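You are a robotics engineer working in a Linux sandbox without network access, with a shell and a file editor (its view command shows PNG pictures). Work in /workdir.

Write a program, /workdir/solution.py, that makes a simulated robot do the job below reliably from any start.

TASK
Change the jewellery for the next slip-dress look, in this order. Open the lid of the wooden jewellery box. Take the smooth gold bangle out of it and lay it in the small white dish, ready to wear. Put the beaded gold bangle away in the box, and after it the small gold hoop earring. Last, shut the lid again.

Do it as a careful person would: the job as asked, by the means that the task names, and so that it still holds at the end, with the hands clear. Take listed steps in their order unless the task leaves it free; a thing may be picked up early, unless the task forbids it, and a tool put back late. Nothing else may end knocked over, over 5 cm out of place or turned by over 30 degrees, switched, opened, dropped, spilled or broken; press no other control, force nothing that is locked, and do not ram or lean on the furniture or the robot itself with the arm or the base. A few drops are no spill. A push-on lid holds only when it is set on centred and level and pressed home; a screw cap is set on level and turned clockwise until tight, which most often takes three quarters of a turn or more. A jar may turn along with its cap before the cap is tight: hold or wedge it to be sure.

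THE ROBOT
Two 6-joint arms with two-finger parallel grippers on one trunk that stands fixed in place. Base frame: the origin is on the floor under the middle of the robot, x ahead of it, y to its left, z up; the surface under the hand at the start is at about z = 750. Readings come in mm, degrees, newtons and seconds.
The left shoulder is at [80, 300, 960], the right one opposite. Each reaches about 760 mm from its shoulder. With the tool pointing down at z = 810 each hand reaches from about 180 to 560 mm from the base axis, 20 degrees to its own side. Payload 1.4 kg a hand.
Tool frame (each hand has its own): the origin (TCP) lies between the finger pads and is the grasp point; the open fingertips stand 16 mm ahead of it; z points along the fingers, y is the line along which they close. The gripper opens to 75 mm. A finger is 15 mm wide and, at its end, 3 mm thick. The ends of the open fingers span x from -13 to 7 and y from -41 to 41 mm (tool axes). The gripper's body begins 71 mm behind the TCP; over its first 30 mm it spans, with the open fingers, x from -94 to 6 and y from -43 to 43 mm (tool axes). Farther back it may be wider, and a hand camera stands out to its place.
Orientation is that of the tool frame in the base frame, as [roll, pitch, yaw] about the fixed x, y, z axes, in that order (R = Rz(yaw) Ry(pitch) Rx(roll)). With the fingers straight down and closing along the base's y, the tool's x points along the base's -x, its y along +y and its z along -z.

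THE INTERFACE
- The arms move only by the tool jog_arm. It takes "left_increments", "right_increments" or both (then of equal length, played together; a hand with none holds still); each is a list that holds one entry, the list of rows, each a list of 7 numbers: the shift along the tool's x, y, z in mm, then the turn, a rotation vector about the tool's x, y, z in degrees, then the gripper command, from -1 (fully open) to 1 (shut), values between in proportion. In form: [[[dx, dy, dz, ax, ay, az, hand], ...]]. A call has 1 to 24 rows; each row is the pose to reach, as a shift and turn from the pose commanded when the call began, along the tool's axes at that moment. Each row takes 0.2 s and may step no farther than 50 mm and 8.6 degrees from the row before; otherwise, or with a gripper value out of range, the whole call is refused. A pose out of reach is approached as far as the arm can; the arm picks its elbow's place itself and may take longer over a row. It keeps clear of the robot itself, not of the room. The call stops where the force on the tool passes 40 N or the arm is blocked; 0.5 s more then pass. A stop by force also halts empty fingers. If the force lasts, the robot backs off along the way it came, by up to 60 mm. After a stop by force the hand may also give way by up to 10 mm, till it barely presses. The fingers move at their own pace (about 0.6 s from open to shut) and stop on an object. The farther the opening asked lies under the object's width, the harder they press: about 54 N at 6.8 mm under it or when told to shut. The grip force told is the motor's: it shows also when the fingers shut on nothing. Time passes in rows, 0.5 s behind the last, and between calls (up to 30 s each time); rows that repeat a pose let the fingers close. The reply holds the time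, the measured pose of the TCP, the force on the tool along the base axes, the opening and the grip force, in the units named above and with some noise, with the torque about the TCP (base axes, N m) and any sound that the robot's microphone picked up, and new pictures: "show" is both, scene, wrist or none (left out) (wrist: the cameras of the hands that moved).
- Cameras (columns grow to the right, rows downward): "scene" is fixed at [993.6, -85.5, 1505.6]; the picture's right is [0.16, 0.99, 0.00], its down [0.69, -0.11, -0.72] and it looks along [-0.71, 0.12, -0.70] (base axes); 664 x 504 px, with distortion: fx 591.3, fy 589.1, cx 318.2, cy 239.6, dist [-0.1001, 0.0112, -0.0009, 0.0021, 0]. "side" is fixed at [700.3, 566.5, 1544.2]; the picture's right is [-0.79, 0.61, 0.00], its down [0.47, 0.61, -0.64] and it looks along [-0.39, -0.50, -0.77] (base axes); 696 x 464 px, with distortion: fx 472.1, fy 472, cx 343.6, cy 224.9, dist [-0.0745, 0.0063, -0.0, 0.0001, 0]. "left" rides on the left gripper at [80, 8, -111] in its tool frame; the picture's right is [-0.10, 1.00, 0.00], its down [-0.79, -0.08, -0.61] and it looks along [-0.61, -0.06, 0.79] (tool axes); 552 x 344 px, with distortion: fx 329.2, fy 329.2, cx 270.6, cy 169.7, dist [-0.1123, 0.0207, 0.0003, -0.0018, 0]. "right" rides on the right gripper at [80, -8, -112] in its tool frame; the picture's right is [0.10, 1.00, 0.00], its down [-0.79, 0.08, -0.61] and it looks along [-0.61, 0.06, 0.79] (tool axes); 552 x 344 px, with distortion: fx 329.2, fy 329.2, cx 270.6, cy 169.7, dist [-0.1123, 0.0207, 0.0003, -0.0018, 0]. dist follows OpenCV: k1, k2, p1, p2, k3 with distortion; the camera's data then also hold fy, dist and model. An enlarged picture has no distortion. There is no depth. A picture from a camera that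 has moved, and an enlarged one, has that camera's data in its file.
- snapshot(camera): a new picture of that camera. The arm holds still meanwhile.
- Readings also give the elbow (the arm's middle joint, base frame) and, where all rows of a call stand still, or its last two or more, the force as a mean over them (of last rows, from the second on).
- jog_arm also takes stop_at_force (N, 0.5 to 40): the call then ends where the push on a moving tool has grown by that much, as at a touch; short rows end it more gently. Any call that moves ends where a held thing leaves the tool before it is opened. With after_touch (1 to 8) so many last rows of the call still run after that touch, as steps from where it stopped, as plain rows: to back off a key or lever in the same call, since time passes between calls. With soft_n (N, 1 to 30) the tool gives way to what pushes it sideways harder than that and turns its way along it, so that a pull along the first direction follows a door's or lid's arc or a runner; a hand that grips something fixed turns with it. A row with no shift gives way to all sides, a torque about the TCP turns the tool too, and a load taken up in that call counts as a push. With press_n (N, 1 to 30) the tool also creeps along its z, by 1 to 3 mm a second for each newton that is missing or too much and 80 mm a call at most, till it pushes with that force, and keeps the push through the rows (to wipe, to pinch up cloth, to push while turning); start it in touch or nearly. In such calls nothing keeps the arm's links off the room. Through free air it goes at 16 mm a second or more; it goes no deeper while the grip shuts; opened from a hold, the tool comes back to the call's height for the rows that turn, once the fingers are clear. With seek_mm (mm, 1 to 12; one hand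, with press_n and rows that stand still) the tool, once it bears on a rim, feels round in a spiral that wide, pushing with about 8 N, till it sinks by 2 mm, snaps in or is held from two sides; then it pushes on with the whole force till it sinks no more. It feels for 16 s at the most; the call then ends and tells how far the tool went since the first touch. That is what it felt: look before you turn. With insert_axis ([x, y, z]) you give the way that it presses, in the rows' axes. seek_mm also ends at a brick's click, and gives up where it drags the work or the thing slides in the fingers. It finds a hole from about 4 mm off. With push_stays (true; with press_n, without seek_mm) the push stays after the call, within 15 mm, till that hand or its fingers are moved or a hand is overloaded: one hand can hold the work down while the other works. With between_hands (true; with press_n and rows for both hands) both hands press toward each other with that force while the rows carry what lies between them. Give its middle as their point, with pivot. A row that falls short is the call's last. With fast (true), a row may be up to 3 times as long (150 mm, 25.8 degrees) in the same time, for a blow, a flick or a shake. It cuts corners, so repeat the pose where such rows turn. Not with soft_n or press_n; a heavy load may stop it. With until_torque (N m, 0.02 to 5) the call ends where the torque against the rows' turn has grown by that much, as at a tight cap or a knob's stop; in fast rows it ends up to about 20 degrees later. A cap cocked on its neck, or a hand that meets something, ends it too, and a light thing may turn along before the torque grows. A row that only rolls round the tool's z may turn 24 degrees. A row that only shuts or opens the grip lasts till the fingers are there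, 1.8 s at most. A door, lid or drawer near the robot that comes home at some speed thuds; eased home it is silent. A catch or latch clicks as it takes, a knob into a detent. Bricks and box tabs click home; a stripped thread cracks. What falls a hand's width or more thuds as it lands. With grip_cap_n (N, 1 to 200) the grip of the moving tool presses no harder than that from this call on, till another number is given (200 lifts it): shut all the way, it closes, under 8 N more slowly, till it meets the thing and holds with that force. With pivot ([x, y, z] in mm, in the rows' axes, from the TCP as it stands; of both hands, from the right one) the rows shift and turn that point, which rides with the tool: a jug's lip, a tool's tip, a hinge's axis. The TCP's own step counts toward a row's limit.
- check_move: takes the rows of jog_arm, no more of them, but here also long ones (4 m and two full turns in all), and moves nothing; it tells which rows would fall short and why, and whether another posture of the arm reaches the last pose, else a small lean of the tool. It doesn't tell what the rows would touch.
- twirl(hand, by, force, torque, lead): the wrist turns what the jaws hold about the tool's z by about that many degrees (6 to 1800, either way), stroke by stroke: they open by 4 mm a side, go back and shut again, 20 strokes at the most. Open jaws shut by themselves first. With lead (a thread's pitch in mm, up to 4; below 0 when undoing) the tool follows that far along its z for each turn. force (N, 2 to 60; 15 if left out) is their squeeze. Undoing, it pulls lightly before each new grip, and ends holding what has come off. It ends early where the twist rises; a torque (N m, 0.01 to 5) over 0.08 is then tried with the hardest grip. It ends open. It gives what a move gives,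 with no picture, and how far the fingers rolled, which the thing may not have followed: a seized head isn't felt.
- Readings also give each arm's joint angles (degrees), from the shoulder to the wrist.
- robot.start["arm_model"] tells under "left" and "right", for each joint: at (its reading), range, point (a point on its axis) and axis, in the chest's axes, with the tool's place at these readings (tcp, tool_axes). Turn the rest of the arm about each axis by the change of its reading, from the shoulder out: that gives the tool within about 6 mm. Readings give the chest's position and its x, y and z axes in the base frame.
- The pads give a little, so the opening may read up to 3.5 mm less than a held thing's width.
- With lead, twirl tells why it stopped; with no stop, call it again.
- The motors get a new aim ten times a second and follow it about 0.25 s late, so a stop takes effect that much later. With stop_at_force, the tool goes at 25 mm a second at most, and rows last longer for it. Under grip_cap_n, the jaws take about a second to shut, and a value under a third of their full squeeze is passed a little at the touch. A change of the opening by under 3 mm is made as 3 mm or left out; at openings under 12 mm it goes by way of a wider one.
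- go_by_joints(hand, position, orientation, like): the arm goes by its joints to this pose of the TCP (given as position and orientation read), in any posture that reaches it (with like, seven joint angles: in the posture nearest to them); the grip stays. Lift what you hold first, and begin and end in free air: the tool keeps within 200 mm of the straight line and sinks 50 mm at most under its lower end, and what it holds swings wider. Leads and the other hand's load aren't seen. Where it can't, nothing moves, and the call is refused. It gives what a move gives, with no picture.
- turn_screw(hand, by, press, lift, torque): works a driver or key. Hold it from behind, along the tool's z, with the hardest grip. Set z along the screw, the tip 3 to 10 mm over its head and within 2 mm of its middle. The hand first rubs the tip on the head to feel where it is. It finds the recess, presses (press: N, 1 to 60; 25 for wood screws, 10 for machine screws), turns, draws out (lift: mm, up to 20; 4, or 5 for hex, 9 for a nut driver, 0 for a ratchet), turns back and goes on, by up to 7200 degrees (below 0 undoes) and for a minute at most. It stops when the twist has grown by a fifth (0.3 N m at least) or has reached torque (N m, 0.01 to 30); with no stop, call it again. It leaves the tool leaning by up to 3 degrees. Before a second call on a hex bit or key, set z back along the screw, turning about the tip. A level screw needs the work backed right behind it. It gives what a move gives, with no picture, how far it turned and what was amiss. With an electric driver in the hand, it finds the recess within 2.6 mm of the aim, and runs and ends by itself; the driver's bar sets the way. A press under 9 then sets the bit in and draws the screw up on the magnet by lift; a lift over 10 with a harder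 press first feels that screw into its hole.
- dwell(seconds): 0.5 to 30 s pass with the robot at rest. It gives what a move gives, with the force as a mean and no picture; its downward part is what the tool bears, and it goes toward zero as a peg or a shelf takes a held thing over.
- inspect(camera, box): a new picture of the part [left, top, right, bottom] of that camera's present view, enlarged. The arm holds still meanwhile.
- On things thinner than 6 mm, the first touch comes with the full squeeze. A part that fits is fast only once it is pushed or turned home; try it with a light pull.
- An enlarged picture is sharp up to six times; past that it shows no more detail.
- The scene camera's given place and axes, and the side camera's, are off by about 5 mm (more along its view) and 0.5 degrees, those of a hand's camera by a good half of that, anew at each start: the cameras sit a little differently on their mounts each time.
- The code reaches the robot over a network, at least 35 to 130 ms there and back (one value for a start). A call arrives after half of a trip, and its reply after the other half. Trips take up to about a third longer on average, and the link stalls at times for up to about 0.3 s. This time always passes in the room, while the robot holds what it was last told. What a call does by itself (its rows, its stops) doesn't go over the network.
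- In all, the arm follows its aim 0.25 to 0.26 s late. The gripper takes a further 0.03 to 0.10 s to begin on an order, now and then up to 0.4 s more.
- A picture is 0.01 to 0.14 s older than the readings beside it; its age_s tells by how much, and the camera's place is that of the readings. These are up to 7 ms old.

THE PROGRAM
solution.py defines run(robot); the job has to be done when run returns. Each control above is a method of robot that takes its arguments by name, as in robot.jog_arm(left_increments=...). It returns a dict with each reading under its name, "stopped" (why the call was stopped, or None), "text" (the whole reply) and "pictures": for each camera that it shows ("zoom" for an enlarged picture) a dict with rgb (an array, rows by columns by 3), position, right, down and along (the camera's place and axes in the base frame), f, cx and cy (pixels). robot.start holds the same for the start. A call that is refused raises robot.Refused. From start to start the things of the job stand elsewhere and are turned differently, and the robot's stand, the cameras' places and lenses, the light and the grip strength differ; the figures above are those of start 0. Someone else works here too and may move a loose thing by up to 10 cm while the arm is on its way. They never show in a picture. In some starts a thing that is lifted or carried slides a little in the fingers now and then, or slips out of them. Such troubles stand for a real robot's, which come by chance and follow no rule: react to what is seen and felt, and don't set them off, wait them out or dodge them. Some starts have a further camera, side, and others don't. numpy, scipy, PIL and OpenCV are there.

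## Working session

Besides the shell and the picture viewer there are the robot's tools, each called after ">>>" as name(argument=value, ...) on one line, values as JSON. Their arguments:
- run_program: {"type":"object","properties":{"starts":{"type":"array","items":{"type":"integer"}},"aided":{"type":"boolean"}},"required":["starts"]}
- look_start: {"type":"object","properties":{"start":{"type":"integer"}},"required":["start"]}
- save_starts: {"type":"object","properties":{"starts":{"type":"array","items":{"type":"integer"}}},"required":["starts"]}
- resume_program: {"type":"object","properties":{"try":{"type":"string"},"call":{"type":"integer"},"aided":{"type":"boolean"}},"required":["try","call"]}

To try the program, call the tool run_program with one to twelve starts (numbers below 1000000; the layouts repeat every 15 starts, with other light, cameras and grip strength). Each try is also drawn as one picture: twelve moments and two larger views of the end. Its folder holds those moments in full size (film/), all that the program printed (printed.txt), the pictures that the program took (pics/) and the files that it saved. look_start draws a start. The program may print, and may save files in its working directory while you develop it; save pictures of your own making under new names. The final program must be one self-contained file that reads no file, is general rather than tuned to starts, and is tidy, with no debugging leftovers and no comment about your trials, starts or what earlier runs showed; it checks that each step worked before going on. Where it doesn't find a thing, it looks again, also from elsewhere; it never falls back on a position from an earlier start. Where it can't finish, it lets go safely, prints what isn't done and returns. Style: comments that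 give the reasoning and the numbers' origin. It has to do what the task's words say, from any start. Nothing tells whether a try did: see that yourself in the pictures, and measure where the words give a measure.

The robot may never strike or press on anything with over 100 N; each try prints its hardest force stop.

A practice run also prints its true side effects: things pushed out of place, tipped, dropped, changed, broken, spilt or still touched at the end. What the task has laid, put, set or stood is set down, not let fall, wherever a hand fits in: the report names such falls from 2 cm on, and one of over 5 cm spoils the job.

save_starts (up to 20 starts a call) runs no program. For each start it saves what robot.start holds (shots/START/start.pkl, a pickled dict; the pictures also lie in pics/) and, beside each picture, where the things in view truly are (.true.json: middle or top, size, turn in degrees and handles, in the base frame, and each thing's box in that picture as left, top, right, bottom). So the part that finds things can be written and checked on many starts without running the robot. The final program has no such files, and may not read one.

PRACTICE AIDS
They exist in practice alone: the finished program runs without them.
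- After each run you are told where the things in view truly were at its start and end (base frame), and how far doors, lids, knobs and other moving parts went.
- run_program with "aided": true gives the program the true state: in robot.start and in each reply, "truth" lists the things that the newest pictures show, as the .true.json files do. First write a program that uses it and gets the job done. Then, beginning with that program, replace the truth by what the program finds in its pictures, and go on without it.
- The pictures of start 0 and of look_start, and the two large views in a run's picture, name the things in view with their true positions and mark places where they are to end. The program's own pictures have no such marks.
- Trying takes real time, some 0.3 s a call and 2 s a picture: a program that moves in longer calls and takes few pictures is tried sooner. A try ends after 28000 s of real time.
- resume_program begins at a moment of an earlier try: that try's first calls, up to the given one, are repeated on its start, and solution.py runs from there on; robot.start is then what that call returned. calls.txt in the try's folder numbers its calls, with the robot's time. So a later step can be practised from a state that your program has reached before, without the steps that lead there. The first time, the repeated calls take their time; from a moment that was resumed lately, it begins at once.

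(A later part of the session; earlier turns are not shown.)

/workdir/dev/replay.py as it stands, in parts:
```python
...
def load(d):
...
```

```bash
cd /workdir && cat dev/p4_hand.py | head -420
```

```text
# ---------------------------------------------------------------------------------------------
# One arm with its gripper and camera
# ---------------------------------------------------------------------------------------------

FULL_OPENING = 75.0
# A finger in the tool's axes, as the hand cameras show it: z, far edge x, thickness. The near
# edge runs straight at x = 6, so its end is the lowest point of a hand that leans forward.
FINGER = [(16, -4, 3), (-8, -23, 6), (-48, -55, 22), (-71, -94, 24)]
TIP = np.array([6.0, 0.0, 16.0])
TIP_MARK = (5.0, 1.5, 14.0)  # middle of a tip's last 40 square pixels: x, y past the pad, z
# Behind the fingers: the gripper's body, the wrist's two motors, the camera and its stalk.
HAND_PARTS = [((-94, -43, -101), (6, 43, -71)), ((-78, -34, -140), (-10, 34, -101)),
              ((-118, -45, -275), (-5, 45, -140)), ((62, -24, -130), (98, 24, -94)),
              ((-10, -12, -140), (62, 12, -112))]
# Friction leaves each joint behind its command, in the way it last moved. These degrees are two
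# thirds of that lag: making up for all of it would overshoot.
JOINT_LAG = np.array([0.07, 0.5, 0.47, 0.25, 0.2, 0.2])
# The joints give under the hand's weight: degrees for each mm that a degree would lower it.
SAG = np.array([0, 0.2, 0.2, 0.5, 0.3, 0])
# What calibration estimates, with the spread expected of each.
SPREAD = np.r_[15, 15, 5, 0.1,  # the box: x, y, yaw (these take up the first joint's zero), lid
               0.01, 2, 2, 2, 2, 3.5,  # zero errors of the joints
               np.full(12, 0.65),  # their errors that go with the sine and cosine of the angle
               4, 0.5, 0.5,  # height and two tilts of the arm's foot
               0.25, 0.25, 0.25,  # turn of the camera on its mount
               0.3]  # share by which the sag differs from SAG
BOX, LID, ZERO, SINE, COSINE, FOOT, MOUNT, SOFT = np.split(np.arange(len(SPREAD)),
                                                           [3, 4, 10, 16, 22, 25, 28])
PLAY = np.array([0.5, 0.5, 0.5, 0.12, 0.12, 0.12])  # left over in each single view: mm, degrees


def surface(low, high, spacing):
    """Points all over the faces of a block."""
    lines = [np.linspace(a, b, int((b - a) / spacing) + 2) for a, b in zip(low, high)]
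    points = np.stack(np.meshgrid(*lines), -1).reshape(-1, 3)
    return points[((points == low) | (points == high)).any(1)]


HAND_BODY = np.vstack([surface(low, high, 14 if high[2] > -140 else 22)
                       for low, high in HAND_PARTS])


def hand_points(opening):
    """Points on the hand, close enough together that no wall of the box fits between them."""
    z = np.linspace(16, -71, 12)
    far, thick = (np.interp(-z, -np.array(FINGER)[:, 0], np.array(FINGER)[:, k]) for k in (1, 2))
    return np.vstack([HAND_BODY] + [np.c_[6 + s * (far - 6), sign * (opening / 2 + thick), z]
                                    for s in (0, 0.25, 0.5, 0.75, 1) for sign in (-1, 1)])


def tip_pixel(bright, guess):
    """Middle of the last 40 dark square pixels of a finger; a middle doesn't shift with blur."""
    u, v = np.round(guess).astype(int)
    window = bright[v - 30:v + 34, u - 36:u + 36]
    dark = window < (np.percentile(window, 4) + np.percentile(window, 75)) / 2
    labels = cv2.connectedComponents(dark.astype(np.uint8))[1]
    rows, columns = np.nonzero(labels == np.bincount(labels[-1], labels[-1] > 0).argmax())
    u, v = u - 36 + int(columns[rows <= rows.min() + 2].mean()), v - 30 + rows.min()
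    window = bright[v - 4:v + 10, u - 12:u + 13].astype(float)
    high, low = np.median(window[:3]), np.percentile(window, 4)
    cover = np.clip((high - window) / max(high - low, 1), 0, 1)
    cover[cover < 0.12] = 0
    per_row = cover.sum(1)
    cover *= np.clip((40 - np.cumsum(per_row) + per_row) / (per_row + 1e-6), 0, 1)[:, None]
    middle = (cover * np.indices(cover.shape)).sum((1, 2)) / (cover.sum() + 1e-9)
    return middle[::-1] + (u - 12, v - 4)


class Held:
    """A ring in the fingers. pinch is a frame (in the tool's axes) on its wire, with y toward its
    middle and z up; taken_at is the pose at which the fingers shut."""

    def __init__(self, ring, pinch, taken_at):
        self.ring, self.pinch, self.taken_at = ring, pinch, taken_at
        self.frame = self.swung(np.zeros(3))

    def swung(self, rotvec):
        return self.pinch @ pose(R=turn(rotvec)) @ pose([0, self.ring.radius, 0])


class Hand:
    """Poses are true ones (readings corrected by the calibration) unless named as read."""

    def __init__(self, robot, side):
        self.robot, self.side = robot, side
        model = robot.start["arm_model"][side]
        real = [i for i, axis in enumerate(model["axis"]) if np.linalg.norm(axis) > 0.5]
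        chest = pose(robot.start["chest position"],
                     nearest_rotation(np.transpose(robot.start["chest axes"])))
        self.q0, self.limits = np.array(model["at"])[real], np.array(model["range"])[real]
        self.points = apply(chest, np.array(model["point"])[real])
        self.axes = np.array(model["axis"])[real] @ chest[:3, :3].T
        self.axes /= np.linalg.norm(self.axes, axis=1, keepdims=True)
        self.tool0 = chest @ pose(model["tcp"], nearest_rotation(np.transpose(model["tool_axes"])))
        self.weighs_at = apply(self.tool0, [-40, 0, -120])  # about the middle of the hand
        self.forget((2000, 0, 0))  # the box isn't seen yet: it is in nobody's way
        self.q, self.way, self.grip = self.q0, np.zeros(6), -1.0
        self.held = None
        self.note(robot.start)
        self.home = pose([-60, 0, 40]) @ self.read
        self.mount = inv(self.read) @ View(robot.start["pictures"][side]).T
        self.mount_shift = np.zeros(3)

    # --- kinematics

    def chain(self, q):
        """The motion of the last link from its place at the start, and the joints' axes."""
        T, points, axes = np.eye(4), [], []
        for point, axis, angle in zip(self.points, self.axes, q - self.q0):
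            points.append(apply(T, point))
            axes.append(T[:3, :3] @ axis)
            T = T @ about(point, axis * angle)
        return T, np.array(points), np.array(axes)

    def forward(self, q):
        return self.chain(q)[0] @ self.tool0

    def solve(self, T, q):
        """Joint angles for a pose as read, and the error left (mm; a degree counts as 3 mm)."""
        weight = np.array([1, 1, 1, 3, 3, 3.0])
        for _ in range(20):
            now, points, axes = self.chain(q)
            now = now @ self.tool0
            error = gap(now, T) * weight
            if np.abs(error).max() < 0.02:
                break
            J = (np.hstack([np.radians(np.cross(axes, now[:3, 3] - points)), axes]) * weight).T
            step = np.linalg.solve(J.T @ J + 0.02 * np.eye(6), J.T @ error)
            q = np.clip(q + step * min(1, 25 / np.abs(step).max()), *self.limits.T)
        return q, np.linalg.norm(error)

    def misreading(self, q, state):
        """True joint angles less their readings."""
        T, points, axes = self.chain(q)
        lift = np.radians(np.cross(axes, apply(T, self.weighs_at) - points))[:, 2]
        return (state[ZERO] + state[SINE] * np.sin(np.radians(q))
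                + state[COSINE] * np.cos(np.radians(q)) - (1 + state[SOFT]) * SAG * lift)

    def foot(self, state):
        height, roll, pitch = state[FOOT]
        return about(self.points[0], [roll, pitch, 0], UP * height)

    def true_pose(self, q, state):
        return self.foot(state) @ self.forward(q + self.misreading(q, state))

    def joints_for(self, T, q):
        """Joint readings, near q, at which the tool truly stands at T, and the error left."""
        true, error = self.solve(inv(self.foot(self.state)) @ T, q)
        q = true - self.misreading(true, self.state)
        return true - self.misreading(q, self.state), error

    def reaches(self, *poses, elbow=26):
        """In reach with room to spare: a nearly straight elbow follows its commands badly."""
        q = self.q0
        for T in poses:
            q, error = self.joints_for(T, q)
            spare = np.minimum(q - self.limits[:, 0], self.limits[:, 1] - q)
            if error > 0.5 or (spare < [4, 4, elbow, 4, 4, 4]).any():
                return False
        return True

    @property
    def pose(self):
        return self.true_pose(self.q, self.state)

    def bearing(self, point):
        """Direction from the arm's foot to a point, in degrees."""
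        d = np.asarray(point)[:2] - self.points[0, :2]
        return np.degrees(np.arctan2(d[1], d[0]))

    # --- the box, as this arm has measured it

    @property
    def box(self):
        return box_frame(*self.state[BOX])

    @property
    def lid(self):
        return float(np.clip(self.state[LID[0]], 0, LID_OPEN))

    @property
    def obstacles(self):
        return box_obstacles(self.box, self.lid)

    def doubt_box(self, shift, yaw, lid):
        """Allow for the box and its lid having moved by about this much."""
        self.covariance[:4, :4] += np.diag(np.square([shift, shift, yaw, lid]))

    def room(self, *poses, opening=None):
        """How far the hand and its load stay from the box at these poses."""
        body = hand_points(self.opening if opening is None else opening)
        if self.held:
            body = np.vstack([body, ring_points(self.held.ring, self.held.frame)])
        return clearance(self.obstacles, np.vstack([apply(T, body) for T in poses]))

    # --- motion

    def note(self, reply):
        angles = reply[self.side + "_orientation"]
        self.read = pose(reply[self.side + "_position"],
                         Rotation.from_euler("xyz", angles, degrees=True).as_matrix())
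        self.q = self.solve(self.read, self.q)[0]
        self.opening, self.stopped = reply[self.side + "_opening"], reply.get("stopped")

    def jog(self, rows, **options):
        rows = [[float(v) for v in row] + [float(self.grip)] for row in rows]
        self.note(self.robot.jog_arm(**{self.side + "_increments": [rows]}, **options))
        if self.held and self.opening < 0.6 * self.held.ring.wire:
            log("SLIP", self.stopped, self.opening, self.pose[:3, 3], TRUTH(self.held.ring))  # DEV
            self.held, self.stopped = None, "the ring has slipped out"
        if self.stopped:
            log("STOP", self.stopped, self.opening, self.pose[:3, 3])  # DEV
            self.way = np.zeros(6)
            raise Setback("the %s arm was stopped: %s" % (self.side, self.stopped))

    def move(self, *poses, step=30.0):
        """Go straight from pose to pose, at most step mm a row. Each joint is commanded ahead by
        its friction lag, so that it comes to rest on target."""
        path, last, q = [], self.pose, self.q
        for T in poses:
            d, ahead = gap(last, T), self.joints_for(T, q)[0]
            # Joints trail unequally, so fast ones would bend the path: 6 degrees a row at most.
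            turned = max(np.linalg.norm(d[3:]), np.abs(ahead - q).max())
            n = int(max(np.linalg.norm(d[:3]) / step, turned / 6.0)) + 1
            path += [between(last, T, (i + 1) / n) for i in range(n)]
            last, q = T, ahead
        while path:
            q, rows = self.q, [np.zeros(6)]
            commanded = inv(self.forward(q + JOINT_LAG * self.way))
            while path and len(rows) < 24:
                ahead = self.joints_for(path[0], q)[0]
                way = np.clip(self.way + (ahead - q) / 0.15, -1, 1)
                row = gap(np.eye(4), commanded @ self.forward(ahead + JOINT_LAG * way))
                d = row - rows[-1]
                part = max(np.linalg.norm(d[:3]) / 48, np.linalg.norm(d[3:]) / 8.2)  # row limits
                if part > 1:
                    rows.append(rows[-1] + d / part)
                else:
                    rows.append(row)
                    q, self.way = ahead, way
                    path.pop(0)
            self.jog(rows[1:] + rows[-1:])

    def settle(self, T, step=20.0):
        """Move to T and correct; friction allows no better than about 2 mm."""
        for _ in range(3):
            self.move(T, step=step)
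            if np.linalg.norm(gap(self.pose, T)[:3]) < 2.0:
                break

    def relax(self):
        """Take back the lead that made up for friction. Held there, the joints would creep on by
        that much, which is 5 mm at the hand."""
        commanded = self.forward(self.q + JOINT_LAG * self.way)
        self.way = np.zeros(6)
        self.jog([gap(np.eye(4), inv(commanded) @ self.forward(self.q))])

    def is_free(self, A, B, margin):
        steps = np.linspace(0, 1, int(np.linalg.norm(gap(A, B)) / 12) + 2)
        return self.room(*[between(A, B, s) for s in steps]) >= margin

    def ways_out(self, T, margin):
        """Poses above T, drawn back toward the arm's foot or leaning more, each with a cost."""
        ways = [(0, T)]
        for rise, back, lean in product((0, 35, 80, 130, 180), (0, 50, 120), (0, 20)):
            out = pose(rise * UP - back * heading(self.bearing(T[:3, 3]))) @ T
            out = out @ pose(R=turn([0, -lean, 0]))
            # Nearer than x = 230 the hand would be under the robot's shoulders.
            if out[0, 3] > 230 and self.reaches(out, elbow=12) and self.is_free(T, out, margin):
                ways.append((rise + back / 2 + lean + 1, out))
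        return ways

    def travel(self, T):
        """Go to T by a low way that keeps off the box. Both ends are above the flat things on the
        table, and no part of the way is lower."""
        here, step = self.pose, 22.0 if self.held else 30.0
        margin = min(15, self.room(here) - 1, self.room(T) - 1)
        if self.is_free(here, T, margin):
            return self.move(T, step=step)
        for margin in (margin, min(margin, 6) - 2):
            pairs = product(self.ways_out(here, margin), self.ways_out(T, margin))
            for (first, A), (last, B) in sorted(pairs, key=lambda pair: pair[0][0] + pair[1][0]):
                if self.is_free(A, B, margin):
                    log("   way", first, last, margin)  # DEV
                    detour = [P for cost, P in ((first, A), (last, B)) if cost]
                    return self.move(*detour, T, step=step)
        raise Setback("the %s arm finds no free way" % self.side)

    def set_fingers(self, opening, force=200, rows=3):
        self.grip = 1 - 2 * opening / FULL_OPENING
        self.jog(np.zeros((rows, 6)), grip_cap_n=force)
        return self.opening

    # --- the hand's camera

    def camera_pose(self, q, state):
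        """The mount's turn is taken about the fingertips, whose place in the picture is known."""
        return (self.true_pose(q, state)
                @ about([TIP_MARK[0], 0, TIP_MARK[2]], state[MOUNT], self.mount_shift) @ self.mount)

    def place_view(self, view):
        """Give a picture its calibrated camera, and mark what the hand and a ring hide."""
        view.T, view.blocks = self.camera_pose(view.q, self.state), self.obstacles
        tool = self.true_pose(view.q, self.state)
        view.hidden = view.outline(apply(tool, corners((-94, -75, -75), (7, 75, -55))))
        for sign in (-1, 1):
            for pair in zip(FINGER, FINGER[1:]):
                points = [(x, sign * (view.opening / 2 + y), z) for z, far, thick in pair
                          for x in (6, far) for y in (0, thick)]
                view.hidden |= view.outline(apply(tool, points), grow=3)
        if view.ring is not None:
            view.hidden |= view.outline(view.ring, grow=6)
        return view

    def look(self):
        """A picture taken at rest: while the soft arm still swings, the readings don't tell where
        the camera is."""
        self.note(self.robot.dwell(seconds=0.5))
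        view = take_view(self.robot, self.side)
        view.q, view.opening, view.ring = self.q, self.opening, None
        return self.place_view(view)

    def see_held(self, view):
        """Measure how the ring sits in the fingers: it swivels and tips as they shut."""
        held, tool, view.blocks = self.held, self.true_pose(view.q, self.state), []
        swings = np.array(list(product(range(-18, 19, 3), range(-36, 37, 4), range(-30, 31, 3))))
        scores = ring_scores(view, held.ring, np.array([tool @ held.swung(s) for s in swings]))
        # Drooping looks much like swivelling but is rarer; near ties are averaged.
        weights = np.exp((scores - (swings[:, 0] / 100) ** 2) / 0.02)
        if scores.max() > 0.3:  # with less of its outline in sight, trust the grip instead
            held.frame = held.swung(weights @ swings / weights.sum())
        log("  in hand %.2f" % scores.max(), weights @ swings / weights.sum())  # DEV
        view.ring = ring_points(held.ring, tool @ held.frame)
        self.place_view(view)

    def aim(self, target, R, distance, above=10.0):
        """A pose that shows the target so many degrees above the picture's middle, which is
        clear of the fingers."""
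        ray = self.mount[:3, :3] @ turn([above, 0, 0]) @ UP
        return tool_at(target, R, self.mount[:3, 3] + distance * ray)

    def find_mount(self, views):
        """Where the camera truly sits, from where it sees the two fingertips. The fingers stay
        put while the background changes, so the brightest of all pictures shows them cleanly."""
        bright = np.max([view.rgb.max(-1) for view in views], 0)
        view, half = views[0], views[0].opening / 2 + TIP_MARK[1]
        tips = np.array([[TIP_MARK[0], sign * half, TIP_MARK[2]] for sign in (-1, 1)])
        rays = view.rays([tip_pixel(bright, p) for p in view.project(tips, self.mount)], self.mount)
        across = [np.eye(3) - np.outer(d, d) / (d @ d) for d in rays]
        place = np.linalg.solve(sum(across), across[0] @ tips[0] + across[1] @ tips[1])
        shift = place - self.mount[:3, 3]
        if np.linalg.norm(across[0] @ (place - tips[0])) < 1.5 and np.linalg.norm(shift) < 16:
            self.mount_shift = shift

    def fit_box(self, view, start, reaches, both):
        """Fit box, lid and calibration to the box's outline in one view, from a first guess at
        box and lid: a step of a Kalman filter. Gives the share of the outline that agrees (with
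        both, that of box or lid, whichever is worse), the new state and its covariance."""
        n = len(self.state)

        def camera(x):  # in the box's frame; the last six numbers are this view's own play
            T = self.camera_pose(view.q, x[:n])
            return inv(box_frame(*x[BOX])) @ about(T[:3, 3], x[n + 3:], x[n:n + 3]) @ T

        prior = np.r_[self.state, np.zeros(6)]
        stiffness = np.linalg.inv(block_diag(self.covariance, np.diag(PLAY ** 2)))
        x = np.r_[start, prior[4:]]
        for reach in reaches:
            angle = x[LID[0]]
            edges = box_edges(view, camera(x), angle, reach)
            points, swings, pixels, normals, found, counts = edges
            if found.sum() < 25:
                return 0.0, None, None

            def misfit(x):
                swung = apply(lid_swing(x[LID[0]] - angle), points)
                seen = view.project(np.where(swings[:, None], swung, points), camera(x))
                return ((seen - pixels) * normals).sum(1) / (normals ** 2).sum(1)

            J = np.transpose([misfit(x + 0.01 * e) for e in np.eye(n + 6)] - misfit(x)) / 0.01
            for _ in range(3):
                r = misfit(x)
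                # Neighbouring points err alike, so each counts as if it were 1.5 steps unsure.
                weight = found / (1 + (r / (reach / 4)) ** 2) / 1.5 ** 2
                H = stiffness + J.T @ (J * weight[:, None])
                x = x - np.linalg.solve(H, J.T @ (weight * r) + stiffness @ (x - prior))
        if not -10 < x[LID[0]] < LID_OPEN + 10:  # past its stops, a lid can hide in the box's outline
            return 0.0, None, None
        agrees = found & (np.abs(misfit(x)) < 1.2)
        parts = (swings, ~swings) if both else (swings | ~swings,)
        share = min(np.average(agrees[p], weights=counts[p]) for p in parts if p.sum() >= 12)
        view.fit = (share, len(agrees), swings.sum(), x[n:], pixels, agrees)  # DEV
        return share, x[:n], np.linalg.inv(H)[:n, :n]

    def see_box(self, view, lids=()):
        """Bring box, lid and calibration up to date from a view; False if it doesn't show the box.
        lids: other angles to try where the lid isn't as expected."""
        share, state, covariance = self.fit_box(view, self.state[:4], (9, 6, 4, 3, 3), len(lids))
        if share < 0.85:
            # Half of a misplaced outline still finds edges, and more where one runs beside it.
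            # So search for the box, with no trust in the old place.
            trust = self.covariance.copy()
            self.doubt_box(60, 20, 30 if len(lids) else 0)
            starts = [np.r_[spot_box(view, lid, self.state[BOX])[0], lid]
                      for lid in (self.lid, *lids)]
            other = max((self.fit_box(view, start, (12, 8, 5, 3, 3), len(lids)) for start in starts),
                        key=lambda fit: fit[0])
            if other[0] > share + 0.12:
                share, state, covariance = other
            self.covariance = trust
        if share < 0.55:
            return False
        self.state, self.covariance = state, covariance
        self.place_view(view)
        return True

    def forget(self, box):
        """Drop the calibration, and take the box to stand about at (x, y, yaw)."""
```

```bash
cd /workdir && tail -40 runs/050_start66008/log.txt | cut -c1-260; ls runs/050_start66008 runs/050_start66008/film; tail -12 runs/050_start66008/calls.txt | cut -c1-300
```

```text
[152]    box True [469.6   6.7  -5.4 105.3] [-2.9  1.8  0.1 -0. ] (0.8504672897196262, 142, 35) 105.0
[156]    box True [468.6   4.8  -6.  105.7] [-1.  -1.8 -0.6  0.4] (0.8873239436619719, 71, 71) 105.0
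[160] TRY 105 settle [[-2.3, -2.1], [-0.3, 10.7]]
[165]    box True [471.2   4.7  -6.  105.3] [ 2.6 -0.2  0.  -0.4] (0.8878504672897196, 147, 40) 105.0
[169]    box True [471.1   4.5  -5.9 105.1] [-0.1 -0.1  0.  -0.2] (0.8857142857142857, 70, 70) 105.0
[171] TRY 105 move [[2.0, 2.1], [2.5, 3.1]]
[176]    box True [472.6   5.3  -5.1 105. ] [ 1.5  0.8  0.9 -0.1] (0.9339622641509434, 140, 34) 104.8
[180]    box True [473.8   5.9  -4.8 104.4] [ 1.2  0.6  0.3 -0.6] (0.8441558441558441, 77, 77) 104.8
[183] TRY 104 relax [[-0.4, 6.7], [1.5, 12.3], [-0.0, 16.8]]
[188]    box True [473.5   5.7  -4.6 105.2] [-0.3 -0.2  0.1  0.8] (0.9158878504672897, 144, 37) 104.9
[192]    box True [472.6   5.8  -4.5 104.9] [-1.   0.1  0.1 -0.2] (0.8769230769230769, 65, 65) 104.9
[199] TRY 105 relax2 [[-1.4, 0.3], [-3.6, -2.1], [-0.3, -4.6], [-0.4, -5.0], [0.8, 2.9], [1.7, 10.0], [0.6, -3.2]]
[204]    box True [473.2   5.9  -4.5 103.3] [ 0.7  0.1 -0.  -1.7] (0.8785046728971962, 149, 42) 103.0
[208]    box True [472.3   6.   -4.6 103.2] [-0.9  0.2 -0.1 -0.1] (0.8805970149253731, 67, 67) 103.0
[212] TRY 103 settle [[-0.1, -3.3], [1.3, -0.7]]
[217]    box True [473.8   5.7  -4.5 103.9] [ 1.5 -0.4  0.1  0.7] (0.9252336448598131, 143, 36) 103.9
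[221]    box True [473.7   6.1  -4.4 103.9] [-0.1  0.4  0.1 -0. ] (0.8787878787878788, 66, 66) 103.9
[223] TRY 104 move [[-1.9, -1.3], [0.2, -5.2]]
[228]    box True [474.    6.   -4.2 105.4] [ 0.3 -0.1  0.2  1.5] (0.8962264150943396, 137, 31) 105.0
[232]    box True [474.4   6.7  -4.1 105. ] [ 0.4  0.7  0.1 -0.4] (0.8787878787878788, 66, 66) 105.0
[235] TRY 105 relax [[-3.1, -3.9], [-2.1, 3.5], [-2.3, -3.5]]
[240]    box True [475.    6.6  -3.6 105.1] [ 0.5 -0.1  0.4  0.1] (0.9158878504672897, 144, 37) 105.0
[244]    box True [475.7   7.1  -3.5 104.8] [ 0.7  0.6  0.2 -0.2] (0.8787878787878788, 66, 66) 105.0
[251] TRY 105 relax2 [[-0.2, -1.2], [0.7, -4.8], [-3.3, 2.2], [-3.6, 6.0], [-2.2, -9.2], [-1.6, -14.1], [3.2, -5.4]]
[256]    box True [476.2   6.2  -3.5 105.6] [ 0.5 -0.9 -0.1  0.8] (0.9056603773584906, 140, 34) 105.0
[260]    box True [476.6   6.6  -3.4 105.1] [ 0.4  0.4  0.1 -0.5] (0.8787878787878788, 66, 66) 105.0
[264] TRY 105 settle [[-0.4, -5.2], [2.5, -6.3]]
[269]    box True [476.3   6.3  -3.6 102.9] [-0.3 -0.4 -0.2 -2.2] (0.9433962264150944, 140, 34) 102.2
[273]    box True [475.6   6.6  -3.7 102.5] [-0.7  0.3 -0.  -0.4] (0.8939393939393939, 66, 66) 102.2
[275] TRY 102 move [[-1.0, 2.0], [-0.3, -3.6]]
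[280]    box True [476.5   6.8  -3.  104.8] [0.9 0.2 0.7 2.3] (0.9252336448598131, 141, 34) 104.6
[284]    box True [477.4   8.   -2.7 104.8] [0.8 1.2 0.2 0.1] (0.875, 64, 64) 104.6
[287] TRY 105 relax [[-1.0, 2.1], [-0.2, 7.0], [-0.3, -4.0]]
[292]    box True [477.9   6.7  -3.1 105.4] [ 0.5 -1.2 -0.4  0.6] (0.9245283018867925, 142, 36) 105.0
[296]    box True [479.9   8.2  -3.  104.9] [ 2.1  1.5  0.1 -0.6] (0.8840579710144928, 69, 69) 105.0
[303] TRY 105 relax2 [[-5.6, -2.1], [-4.3, -3.0], [0.2, -5.4], [2.2, -7.3], [-3.2, -3.0], [-4.1, -2.3], [-6.5, -2.4]]
[308]    box True [477.9   6.4  -3.6 105. ] [-2.  -1.8 -0.6  0.1] (0.8773584905660378, 138, 32) 104.2
[312]    box True [480.4   7.3  -3.5 104.4] [ 2.5  0.9  0.1 -0.6] (0.8533333333333334, 75, 75) 104.2
[316] TRY 104 settle [[-5.7, -11.9], [-3.4, -5.5]]
[319] STOP stopped in row 10 (right hand): the force on the tool passed its limit at 49 N (the readings are from after the stop); the commanded pose is now the measured one 54.9 [ 359.8 -134.6  581.7]
runs/050_start66008:
calls.txt
film
film.png
log.txt
pics
printed.txt
solution.py

runs/050_start66008/film:
00_0s.png
01_23s.png
02_50s.png
03_77s.png
04_101s.png
05_128s.png
06_171s.png
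07_219s.png
08_288s.png
09_357s.png
10_443s.png
11_528s.png
308 508.5 s snapshot
309 510.0 s jog_arm
310 512.9 s jog_arm
311 514.0 s dwell
312 514.3 s snapshot
313 516.0 s jog_arm
314 517.3 s jog_arm
315 518.2 s jog_arm
316 522.0 s jog_arm
317 523.4 s jog_arm
318 525.1 s jog_arm
319 528.0 s jog_arm
```

```bash
cd /workdir && cat runs/050_start66008/printed.txt | tail -30 | cut -c1-250; tail -75 runs/050_start66008/solution.py; ls runs/050_start66008/pics | tail -5; cat dev/build.sh; cat dev/final.sh
```

```text
Traceback (most recent call last):
  File "solution.py", line 29, in run
    for way in ('settle','move','relax','relax2'): trial(job, hand, lean, way)
                                                   ~~~~~^^^^^^^^^^^^^^^^^^^^^^
  File "solution.py", line 5, in trial
    job.measure_lid(hand)
    ~~~~~~~~~~~~~~~^^^^^^
  File "/workdir/dev/prog.py", line 1148, in measure_lid
    view = self.go_and_look(hand, apply(hand.box, [10, 0, 55]), distance,
  File "/workdir/dev/prog.py", line 1087, in go_and_look
    self.use(hand).travel(T)
    ~~~~~~~~~~~~~~~~~~~~~^^^
  File "/workdir/dev/prog.py", line 800, in travel
    return self.move(T, step=step)
           ~~~~~~~~~^^^^^^^^^^^^^^
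  File "/workdir/dev/prog.py", line 763, in move
    self.jog(rows[1:] + rows[-1:])
    ~~~~~~~~^^^^^^^^^^^^^^^^^^^^^^
  File "/workdir/dev/prog.py", line 735, in jog
    raise Setback("the %s arm was stopped: %s" % (self.side, self.stopped))
prog.Setback: the right arm was stopped: stopped in row 10 (right hand): the force on the tool passed its limit at 49 N (the readings are from after the stop); the commanded pose is now the measured one
import sys; sys.path.insert(0,'/workdir/dev')
import prog, dbg
from prog import *
def trial(job, hand, lean, way):
    job.measure_lid(hand)
    hand.set_fingers(TAB_WIDTH + 25)
    hand.travel(job.tab_pose(hand, hand.lid, lean, clear=True))
    job.see_box(hand, hand.look())
    T = job.tab_pose(hand, hand.lid, lean); E=[]
    e = lambda: E.append(gap(T, hand.pose)[[0, 2]].round(1).tolist())
    if way == 'settle': hand.settle(T, step=10); e()
    if way == 'move': hand.move(T, step=10); e()
    if way == 'relax': hand.move(T, step=10); e(); hand.relax(); e()
    if way == 'relax2':
        for _ in range(3):
            hand.move(T, step=10); e(); hand.relax(); e()
            if np.hypot(*E[-1]) < 2.5: break
    hand.set_fingers(0, force=10, rows=8); e()
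    dbg.log('TRY', round(hand.lid), way, E)
    hand.set_fingers(TAB_WIDTH + 25)
    hand.move(job.tab_pose(hand, hand.lid, lean, clear=True), step=12)
def run(robot):
    robot=dbg.Log(robot); job=Job(robot); job.get_ready()
    hand, lean = job.lid_hand()
    for _ in range(2):
        for way in ('settle','move','relax','relax2'): trial(job, hand, lean, way)
    job.set_lid(LID_OPEN)
    for _ in range(4):
        for way in ('settle','move','relax','relax2'): trial(job, hand, lean, way)
    job.set_lid(0); job.finish()
337_right.png
350_right.json
350_right.png
354_right.json
354_right.png
cd /workdir/dev; (echo "from dbg import log, TRUTH, HELD"; cat p[0-9]_*.py) > prog.py
cat > /workdir/solution.py <<'F'
import sys; sys.path.insert(0,'/workdir/dev')
import prog, dbg
def run(robot):
    robot=dbg.Log(robot)
    try: prog.run(robot)
    finally: robot.save()
F
cd /workdir/dev; cat p[0-9]_*.py | grep -v '# DEV$' > /workdir/solution.py
python -m py_compile /workdir/solution.py && wc -l /workdir/solution.py && awk 'length>100{print FILENAME": "FNR": "length}' /workdir/solution.py
```

View /workdir/runs/050_start66008/film.png

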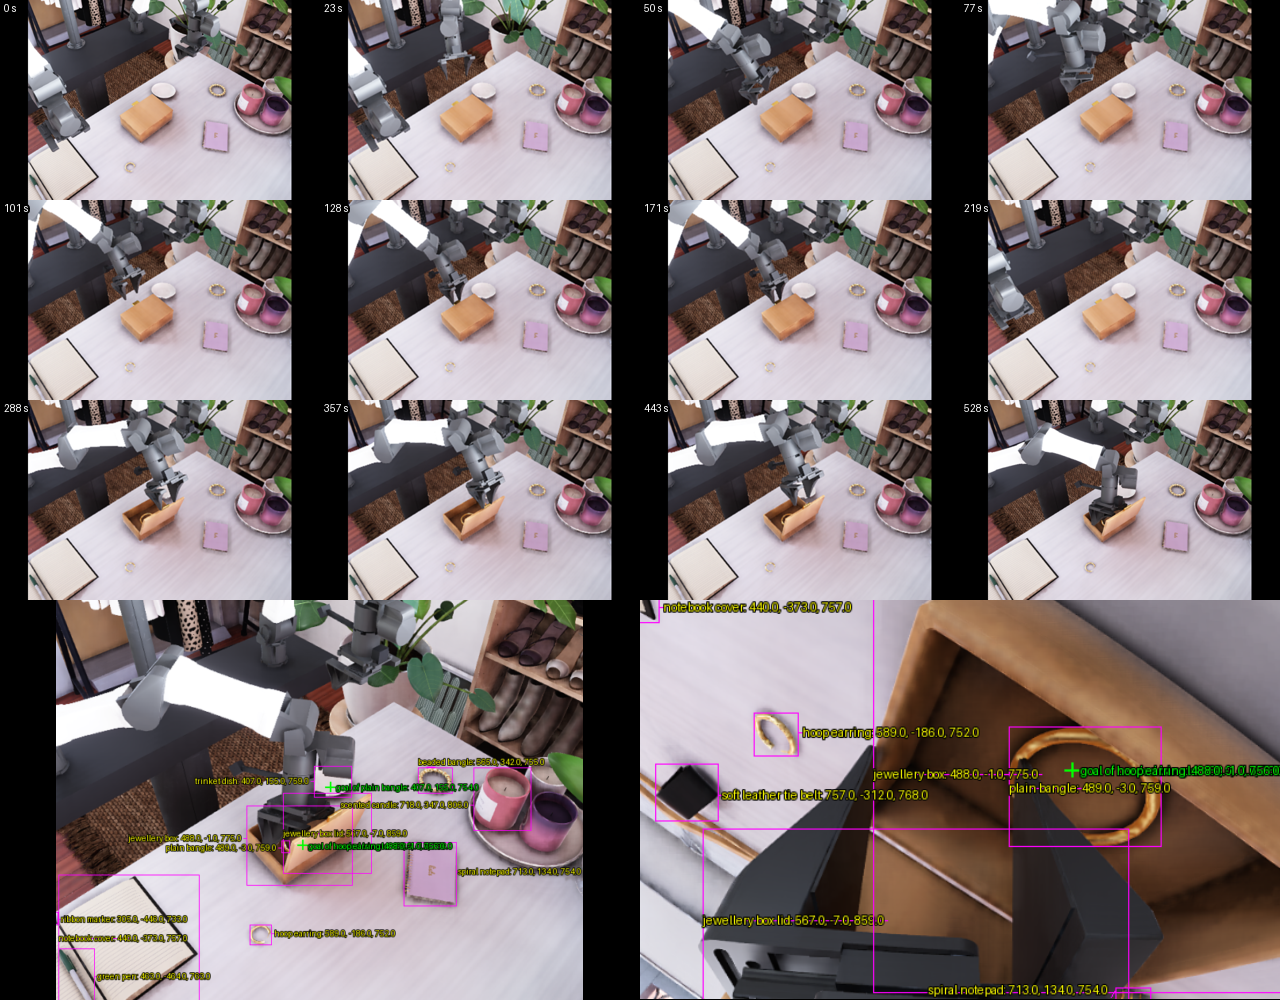

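```bash
cd /workdir && cat > solution.py <<'F'
def run(robot):
    s = robot.start
    for k in ("right_position","right_orientation","right_joint angles","right_elbow"):
        print(k, s.get(k))
    print(s.get("arm_model"))
    print(list(s.keys()))
F
python - <<'F'
import pickle,glob
s=pickle.load(open(sorted(glob.glob('/workdir/shots/*/start.pkl'))[0],'rb'))
import pprint
pprint.pprint(s['arm_model']['right']); print(s['right_joint angles'])
F
sed -n 420,480p dev/p4_hand.py; cat dev/dbg.py
```

```text
{'at': [-0.3, 26.82, 0.0, 93.38, 59.92, 89.67, -0.26],
 'axis': [[0.0, 0.0, 1.0],
          [0.0052, 1.0, 0.0],
          [0.0, 0.0, 0.0],
          [0.0052, 1.0, 0.0],
          [0.0052, 1.0, 0.0],
          [-1.0, 0.0052, 0.0021],
          [-0.0021, 0.0057, -1.0]],
 'point': [[60.0, -300.0, -40.9],
           [80.0, -300.1, 0.0],
           [80.0, -300.1, 0.0],
           [199.1, -300.7, 235.6],
           [441.0, -302.0, 164.2],
           [480.4, -302.2, 90.1],
           [440.8, -301.8, 54.9]],
 'range': [[-148.0, 173.0],
           [-88.0, 118.0],
           [0.0, 0.0],
           [2.0, 175.0],
           [-88.0, 88.0],
           [2.0, 178.0],
           [-118.0, 118.0]],
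 'slides': [False, False, False, False, False, False, False],
 'tcp': [396.5, -301.0, -76.0],
 'tool_axes': [[-1.0, 0.0008, 0.0021],
               [0.0008, 1.0, 0.0057],
               [-0.0021, 0.0057, -1.0]]}
[-0.3, 26.8, 0.0, 93.4, 59.9, 89.7, -0.3]
        """Drop the calibration, and take the box to stand about at (x, y, yaw)."""
        self.state, self.covariance = np.zeros(len(SPREAD)), np.diag(SPREAD ** 2.0)
        self.state[BOX] = box

    def calibrate(self, views):
        """Calibrate afresh on views of the shut box. Gives the mean share of their outlines that
        agrees with the result. One false fit would mislead all later ones, so while that share is
        poor, each view has a turn at being the first."""
        self.find_mount(views)
        box, results = self.state[BOX], []
        for first in range(len(views)):
            self.forget(box)
            for view in views[first:] + views[:first]:
                self.see_box(self.place_view(view))
            share = np.mean([self.fit_box(view, self.state[:4], (3, 3), 0)[0] for view in views])
            results.append((share, self.state, self.covariance))
            if share > 0.88:
                break
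        share, self.state, self.covariance = max(results, key=lambda result: result[0])
        self.tries = len(results)  # DEV
        return share
import numpy as np,pickle,cv2
np.set_printoptions(precision=1,suppress=True,linewidth=250,legacy='1.25')
R=[None]
NAMES={'smooth bangle':'plain bangle','earring':'hoop earring','dish':'trinket dish'}
class Log:
    def __init__(s,robot): s.r=robot; s.start=robot.start; s.Refused=robot.Refused; s.L=[('start',{},robot.start)]; s.last=robot.start; R[0]=s
    def __getattr__(s,n):
        f=getattr(s.r,n)
        def g(**k):
            o=f(**k); s.L.append((n,k,o)); s.last=o; return o
        return g
    def save(s): pickle.dump(s.L,open('log.pkl','wb'))
    def truth(s,name):
        for n,k,o in s.L[::-1]:
            for t in o.get('truth',[]):
                if t['name']==name and 'top' not in t: return t
def TRUTH(x):
    if isinstance(x,str): return R[0].truth(NAMES.get(x,x)) or {'now':None}
    t=R[0].truth(NAMES.get(x.name,x.name));return t and (t['centre'],t['yaw'],t['tilt'])
def HELD(hand,ring):
    t=TRUTH(ring)
    if not t: return None
    T=hand.pose;return (np.array(t[0])-T[:3,3])@T[:3,:3],t[1],t[2]
_f=[None]
def log(*a):
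    if _f[0] is None:_f[0]=open('log.txt','w')
    print('[%d]'%(len(R[0].L)-1) if R[0] else '',*a,file=_f[0],flush=True)
def draw(view,name=None):
    im=cv2.resize(view.rgb[...,::-1],None,fx=2,fy=2,interpolation=cv2.INTER_CUBIC)
    c,_=cv2.findContours(cv2.resize(view.hidden,None,fx=2,fy=2),cv2.RETR_LIST,cv2.CHAIN_APPROX_NONE);cv2.drawContours(im,c,-1,(0,0,255),1)
    if hasattr(view,'fit'):
        for v,a in zip(view.fit[4],view.fit[5]): cv2.circle(im,tuple((v*2+1).astype(int)),2,(0,160,0) if a else (255,0,255),-1)
    if name: cv2.imwrite(name+'.png',im)
    return im
```

>>> resume_program(try="050_start66008", call=318)

```text
start 66008: the program ran to its end; ended at 525 s after 0 calls; force stops 0; side effects: none; picture: runs/051_start66008/film.png
truly, at the start (base frame, mm): jewellery box lid middle [479.0, -10.0, 804.0], turned to -0.0 degrees (shut 0.0, open 105.0); trinket dish top [407.0, 155.0, 754.0], turned -149.0 degrees; beaded bangle middle [565.0, 342.0, 755.0], turned -55.0 degrees; hoop earring middle [589.0, -186.0, 752.0], turned 22.0 degrees; notebook cover middle [440.0, -373.0, 757.0], turned to 0.0 degrees (shut 178.0, open 0.0); trinket dish middle [407.0, 155.0, 759.0], turned -149.0 degrees; green pen middle [463.0, -464.0, 763.0], turned -1.0 degrees; ribbon marker middle [305.0, -446.0, 733.0]; open notebook middle [440.0, -525.0, 755.0], turned 0.0 degrees; jewellery box middle [480.0, -10.0, 775.0], turned 0.0 degrees; scented candle middle [718.0, 347.0, 806.0], turned -40.0 degrees; soft leather tie belt middle [757.0, -312.0, 768.0], its own corners [[744.0, -328.0, 779.0], [769.0, -297.0, 776.0], [762.0, -293.0, 754.0], [737.0, -323.0, 754.0]], 8% lying open; spiral notepad middle [713.0, 134.0, 754.0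], turned -55.0 degrees; scented candle middle [762.0, 442.0, 806.0], turned 0.0 degrees; round tray middle [775.0, 388.0, 757.0], turned 0.0 degrees; scented candle middle [815.0, 368.0, 800.0], turned -75.0 degrees
truly, at the end (base frame, mm): jewellery box lid middle [566.0, -6.0, 859.0], turned to 102.8 degrees (shut 0.0, open 105.0); plain bangle middle [489.0, -2.0, 759.0], turned -3.0 degrees; trinket dish top [407.0, 155.0, 754.0], turned -149.0 degrees; beaded bangle middle [565.0, 342.0, 755.0], turned -55.0 degrees; hoop earring middle [589.0, -186.0, 752.0], turned 22.0 degrees; jewellery box middle [489.0, 0.0, 775.0], turned -4.0 degrees; trinket dish middle [407.0, 155.0, 759.0], turned -149.0 degrees; spiral notepad middle [713.0, 134.0, 754.0], turned -55.0 degrees; soft leather tie belt middle [757.0, -312.0, 768.0], its own corners [[744.0, -328.0, 779.0], [769.0, -297.0, 776.0], [762.0, -293.0, 754.0], [737.0, -323.0, 754.0]], 8% lying open; scented candle middle [718.0, 347.0, 806.0], turned -40.0 degrees; notebook cover middle [440.0, -373.0, 757.0], turned to 0.0 degrees (shut 178.0, open 0.0)
truly, parts that move: jewellery box lid turns from 0 (shut) to 105 (open) degrees: -0 at the start, -0 to 105 on the way, 102.8 at the end; notebook cover turns from 178 (shut) to 0 (open) degrees: 0 at the start, 0 to 0 on the way, 0 at the end
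right_position [562.0, 7.0, 966.2]
right_orientation [179.6, 40.6, 177.5]
right_joint angles [35.9, 63.4, 0.0, 16.1, 66.4, 113.5, 30.9]
right_elbow [267.0, -149.9, 1077.9]
{'left': {'at': [0.29, 26.55, 0.0, 92.34, 62.19, 90.4, -0.25], 'range': [[-148.0, 173.0], [-88.0, 118.0], [0.0, 0.0], [2.0, 175.0], [-88.0, 88.0], [2.0, 178.0], [-118.0, 118.0]], 'point': [[60.0, 300.0, -40.9], [80.0, 299.9, 0.0], [80.0, 299.9, 0.0], [198.0, 299.3, 236.2], [441.5, 298.0, 170.3], [479.6, 297.8, 95.6], [439.4, 298.3, 61.0]], 'axis': [[0.0, 0.0, -1.0], [0.0051, 1.0, 0.0], [0.0, 0.0, 0.0], [0.0051, 1.0, 0.0], [0.0051, 1.0, 0.0], [0.9998, -0.0051, -0.0189], [0.0189, -0.0071, 0.9998]], 'slides': [False, False, False, False, False, False, False], 'tcp': [393.0, 299.6, -69.1], 'tool_axes': [[-0.9998, 0.0095, 0.0189], [0.0096, 0.9999, 0.0069], [-0.0189, 0.0071, -0.9998]]}, 'right': {'at': [-0.31, 26.76, 0.0, 93.26, 59.55, 90.32, -0.35], 'range': [[-148.0, 173.0], [-88.0, 118.0], [0.0, 0.0], [2.0, 175.0], [-88.0, 88.0], [2.0, 178.0], [-118.0, 118.0]], 'point': [[60.0, -300.0, -40.9], [80.0, -300.1, 0.0], [80.0, -300.1, 0.0], [198.9, -300.7, 235.7], [441.0, -302.0, 165.1], [481.1, -302.3, 91.5], [441.9, -302.2, 55.8]], 'axis': [[0.0, 0.0, 1.0], [0.0054, 1.0, 0.0], [0.0, 0.0, 0.0], [0.0054, 1.0, 0.0], [0.0054, 1.0, 0.0], [-1.0, 0.0054, -0.0077], [0.0077, -0.0055, -1.0]], 'slides': [False, False, False, False, False, False, False], 'tcp': [398.9, -303.0, -75.5], 'tool_axes': [[-1.0, -0.0007, -0.0077], [-0.0007, 1.0, -0.0056], [0.0077, -0.0055, -1.0]]}}
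['stopped', 'text', 'time', 'left_position', 'left_orientation', 'left_contact_force', 'left_wrist_torque', 'left_opening', 'left_finger_force', 'left_joint angles', 'left_elbow', 'right_position', 'right_orientation', 'right_contact_force', 'right_wrist_torque', 'right_opening', 'right_finger_force', 'right_joint angles', 'right_elbow', "right joints allow a turn about the tool's z of", 'chest position', 'chest axes', 'pictures', 'arm_model']
```

```bash
cd /workdir && cp dev/old/solution_v6.py solution.py && ls runs/*/log.pkl | wc -l && ls runs/*/log.pkl | tail -40 && python - <<'F'
import pickle,glob,numpy as np
fs=sorted(glob.glob('/workdir/runs/*/log.pkl'))[-40:]
for f in fs:
    L=pickle.load(open(f,'rb'))
    out=[]
    for i,(n,k,o) in enumerate(L):
        for s in ('left','right'):
            j=o.get(s+'_joint angles')
            if j is not None and j[3]<30: out.append((i,s[0],j[3],[round(v) for v in o[s+'_position']]))
    m=min(out,key=lambda t:t[2]) if out else None
    print(f.split('/')[-2],len(L),len(out),m)
F
```

```text
121
runs/030_start43/log.pkl
runs/030_start44/log.pkl
runs/031_start52/log.pkl
runs/031_start53/log.pkl
runs/031_start54/log.pkl
runs/031_start58/log.pkl
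runs/032_start68/log.pkl
runs/032_start83/log.pkl
runs/034_start2401/log.pkl
runs/035_start10808/log.pkl
runs/035_start113/log.pkl
runs/035_start2401/log.pkl
runs/035_start98/log.pkl
runs/037_start25502/log.pkl
runs/040_start25502/log.pkl
runs/040_start700208/log.pkl
runs/040_start700224/log.pkl
runs/040_start700304/log.pkl
runs/040_start700352/log.pkl
runs/040_start700400/log.pkl
runs/040_start700464/log.pkl
runs/041_start700224/log.pkl
runs/041_start700384/log.pkl
runs/041_start700592/log.pkl
runs/041_start700624/log.pkl
runs/042_start700096/log.pkl
runs/042_start700224/log.pkl
runs/042_start700480/log.pkl
runs/042_start700592/log.pkl
runs/043_start700112/log.pkl
runs/043_start700288/log.pkl
runs/043_start700352/log.pkl
runs/043_start700496/log.pkl
runs/043_start700544/log.pkl
runs/043_start700592/log.pkl
runs/046_start45000/log.pkl
runs/046_start48004/log.pkl
runs/049_start66008/log.pkl
runs/049_start67507/log.pkl
runs/049_start72003/log.pkl
030_start43 232 7 (53, 'r', 26.3, [542, -217, 876])
030_start44 159 0 None
031_start52 213 2 (42, 'r', 28.9, [515, -175, 913])
031_start53 242 0 None
031_start54 174 0 None
031_start58 171 0 None
032_start68 169 0 None
032_start83 167 0 None
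034_start2401 156 0 None
035_start10808 173 2 (58, 'r', 27.1, [578, 2, 951])
035_start113 173 0 None
035_start2401 175 0 None
035_start98 171 0 None
037_start25502 181 0 None
040_start25502 173 0 None
040_start700208 197 0 None
040_start700224 143 2 (5, 'l', 29.9, [458, 15, 940])
040_start700304 180 2 (70, 'l', 21.6, [589, 287, 860])
040_start700352 211 0 None
040_start700400 180 0 None
040_start700464 194 0 None
041_start700224 238 2 (5, 'l', 29.3, [459, 15, 940])
041_start700384 177 3 (72, 'l', 25.3, [440, -20, 909])
041_start700592 212 0 None
041_start700624 166 2 (6, 'l', 29.5, [468, 21, 937])
042_start700096 174 0 None
042_start700224 241 0 None
042_start700480 170 3 (73, 'l', 23.1, [432, -14, 898])
042_start700592 198 0 None
043_start700112 181 1 (122, 'l', 28.9, [412, -114, 845])
043_start700288 173 2 (42, 'r', 28.7, [530, -226, 910])
043_start700352 174 0 None
043_start700496 177 0 None
043_start700544 171 0 None
043_start700592 172 0 None
046_start45000 238 0 None
046_start48004 242 0 None
049_start66008 188 0 None
049_start67507 226 0 None
049_start72003 170 2 (58, 'r', 27.3, [578, -3, 947])
```

```bash
cd /workdir && sed -n 300,405p dev/p5_job.py; grep -n "def attitude" -A12 dev/p1*.py; grep -n "def tool_at" -A6 dev/p1*.py; ls dev
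```

```text
    def guesses(self, thing):
        """Places worth a close look: the last known, then what the fixed cameras show, then the
        inside of the box, then what the hands' cameras show as they go over the table."""
        if thing in self.known:
            yield self.known[thing].at
        hand = self.hands[0]
        others = [find.at for other, find in self.known.items() if other not in (thing, DISH)]
        for view in self.fixed_views():
            view.blocks = hand.obstacles
            finds = [find for y in (-220, 220) for find in
                     self.matches(hand, view, thing, np.array([450, y, TABLE]), 260)]
            finds.sort(key=lambda find: any(apart(find.at, at) < 40 for at in others) - find.score)
            yield from (find.at for find in finds)
        if thing is not DISH:
            yield apply(hand.box, [0, 0, BOX_FLOOR])
        for y, x in product((150, 330, -150, -330, 0), (360, 540)):
            target = np.array([x, y, TABLE])
            hand = self.nearest_first(target)[0]
            view = self.go_and_look(hand, target, 400, [hand.bearing(target)], range(-10, 40, 5))
            if view:
                yield from (find.at for find in self.matches(hand, view, thing, target, 240))

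    def close_view(self, hand, thing, at, failed):
        """See a thing from as nearly above as the arm can: an error in height matters least. Each
        look that has failed turns the next one to another side."""
        yaws = hand.bearing(at) + np.roll([0, 25, -25, 50, -50], -failed)
        outline = at + SPOKES * (DISH_AXES[1] if thing is DISH else thing.radius)
        view = (self.go_and_look(hand, at, 300 if in_box(hand, at) else 270, yaws,
                                 range(-12, 40, 6), see=outline)
                or self.go_and_look(hand, at, 300, yaws, range(-12, 52, 6)))
        if view and in_box(hand, at):
            self.see_box(hand, view)
        return view

    def find(self, thing, hand=None):
        """Gives the hand that has seen the thing from close by, and its view. The hand that is
        named looks if it can, else the nearer one. Should every guess fail, the other hand has a
        turn: its camera may cope better with the light."""
        guesses = ((order, guess) for order in (1, -1) for guess in self.guesses(thing))
        for failed, (order, guess) in enumerate(guesses):
            for _ in range(3):
                hands = self.preferring(hand, guess)[::order]
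                guess = np.r_[guess[:2], self.rest_height(hands[0], thing, guess)]
                for seer in hands:
                    view = self.close_view(seer, thing, guess, failed)
                    if view:
                        break
                find = view and next(self.matches(seer, view, thing, guess, 150), None)
                if not find:
                    break
                self.known[thing] = find
                if apart(find.at, guess) < 35:
                    return seer, view
                guess = find.at
        raise Trouble("the %s is nowhere to be seen" % (thing if thing is DISH else thing.name))

    # --- choosing a grip

    def goal(self, hand, ring):
        """Where the ring's middle is to be when the fingers open."""
        if ring is SMOOTH:  # 5 mm over the dish's sloping bottom, which the outer finger clears
            return np.r_[self.known[DISH].at[:2], TABLE + 11 + ring.wire]
        # Side by side, each toward the arm that brings it.
        x, y = (-3, 25) if ring is BEADED else (-10, -44)
        return apply(hand.box, [x, y, BOX_FLOOR + ring.wire])

    def awkward(self, ring, middle, grasp):
        """How awkward it is to have the ring at middle in this grip; inf if too tight."""
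        hand, T = grasp.hand, grasp_pose(ring, middle, grasp)
        room = hand.room(T, between(T, hover_over(hand, T), 0.5), hover_over(hand, T),
                         opening=opening_for(ring))
        if room < 5 or apply(T, HAND_BODY)[:, 2].min() < TABLE + 15:
            return np.inf
        return abs(grasp.yaw - hand.bearing(middle)) / 20 + 60 / min(room, 30)

    def best_yaw(self, ring, middle, grasp, extra=lambda grasp: 0):
        """The grip at its least awkward yaw that is in reach, and its cost; or (None, inf)."""
        hand = grasp.hand
        grasps = [grasp._replace(yaw=hand.bearing(middle) + yaw) for yaw in range(-75, 76, 15)]
        costs = [self.awkward(ring, middle, each) + extra(each) for each in grasps]
        for i in np.argsort(costs):
            T = grasp_pose(ring, middle, grasps[i])
            if costs[i] < np.inf and hand.reaches(T, hover_over(hand, T)):
                return grasps[i], costs[i]
        return None, np.inf

    def delivery(self, ring, goal, grasp):
        """The same grip as it is best turned at the goal, and its cost. More lean keeps the hand
        off the lid but tips the ring, whose edge may come down 6 mm early at most."""
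        most = int(np.degrees(np.arcsin(6 / ring.radius)))
        options = [self.best_yaw(ring, goal, grasp._replace(lean=grasp.lean + more),
                                 lambda grasp, more=more: more / 5)
                   for more in range(0, most + 1, 5)]
        return min(options, key=lambda option: option[1])

    def neighbours(self, ring):
        return [(find.at, DISH_AXES[0] if thing is DISH else thing.radius + thing.wire)
                for thing, find in self.known.items() if thing is not ring]

    def plan(self, hand, ring, find, goal, missed=(), banks=(0, 9, -9, 18, -18)):
        """A grip that serves both ends, and its cost; (None, inf) if this arm can't do both.
        Small leans pinch best; a bank lifts one fingertip, so it is only for passing the lid."""
        def extra(grasp):
            out = outward(grasp)
            if ring is EARRING and out @ heading(find.yaw) > np.cos(np.radians(75)):
78:def attitude(yaw, lean, bank=0.0):
79-    """Fingers down, camera facing along yaw, then the fingers swung forward by lean and sideways
80-    by bank. The lean is about the closing line, so it leaves both tips at one height."""
81-    return turn([0, 0, yaw]) @ turn([bank, 0, 0]) @ turn([0, -lean, 0]) @ np.diag([-1.0, 1, -1])
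82-
83-
84-def tool_at(point, R, tool_point):
85-    """The tool pose that brings a point of the tool to a point in the room."""
86-    return pose(np.asarray(point, float) - R @ np.asarray(tool_point, float), R)
87-
88-
89-# ---------------------------------------------------------------------------------------------
90-# Pictures
84:def tool_at(point, R, tool_point):
85-    """The tool pose that brings a point of the tool to a point in the room."""
86-    return pose(np.asarray(point, float) - R @ np.asarray(tool_point, float), R)
87-
88-
89-# ---------------------------------------------------------------------------------------------
90-# Pictures
__pycache__
build.sh
cal1.py
cal2.py
cal3.py
dbg.py
ds.py
final.sh
fric.py
inj.sh
inject.py
kin.py
lib.py
log.txt
mkcal.py
mkdish.py
mkrings.py
mont.py
off.py
old
p0_doc.py
p1_base.py
p2_box.py
p3_things.py
p4_hand.py
p5_job.py
prog.py
queue.json
replay.py
short.sh
summ.py
t_bare.py
t_bare2.py
t_cal.py
t_cam.py
t_cast.py
t_dish.py
t_ear.py
t_feas.py
t_grip.py
t_lid.py
t_light.py
t_moved.py
t_moved2.py
t_prop.py
t_slide.py
t_stress.py
t_tab.py
t_tab2.py
t_tab3.py
t_tab4.py
t_tilt.py
t_wb.py
t_wb2.py
t_wb3.py
t_wb4.py
t_wood.py
track.py
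vis.py
```

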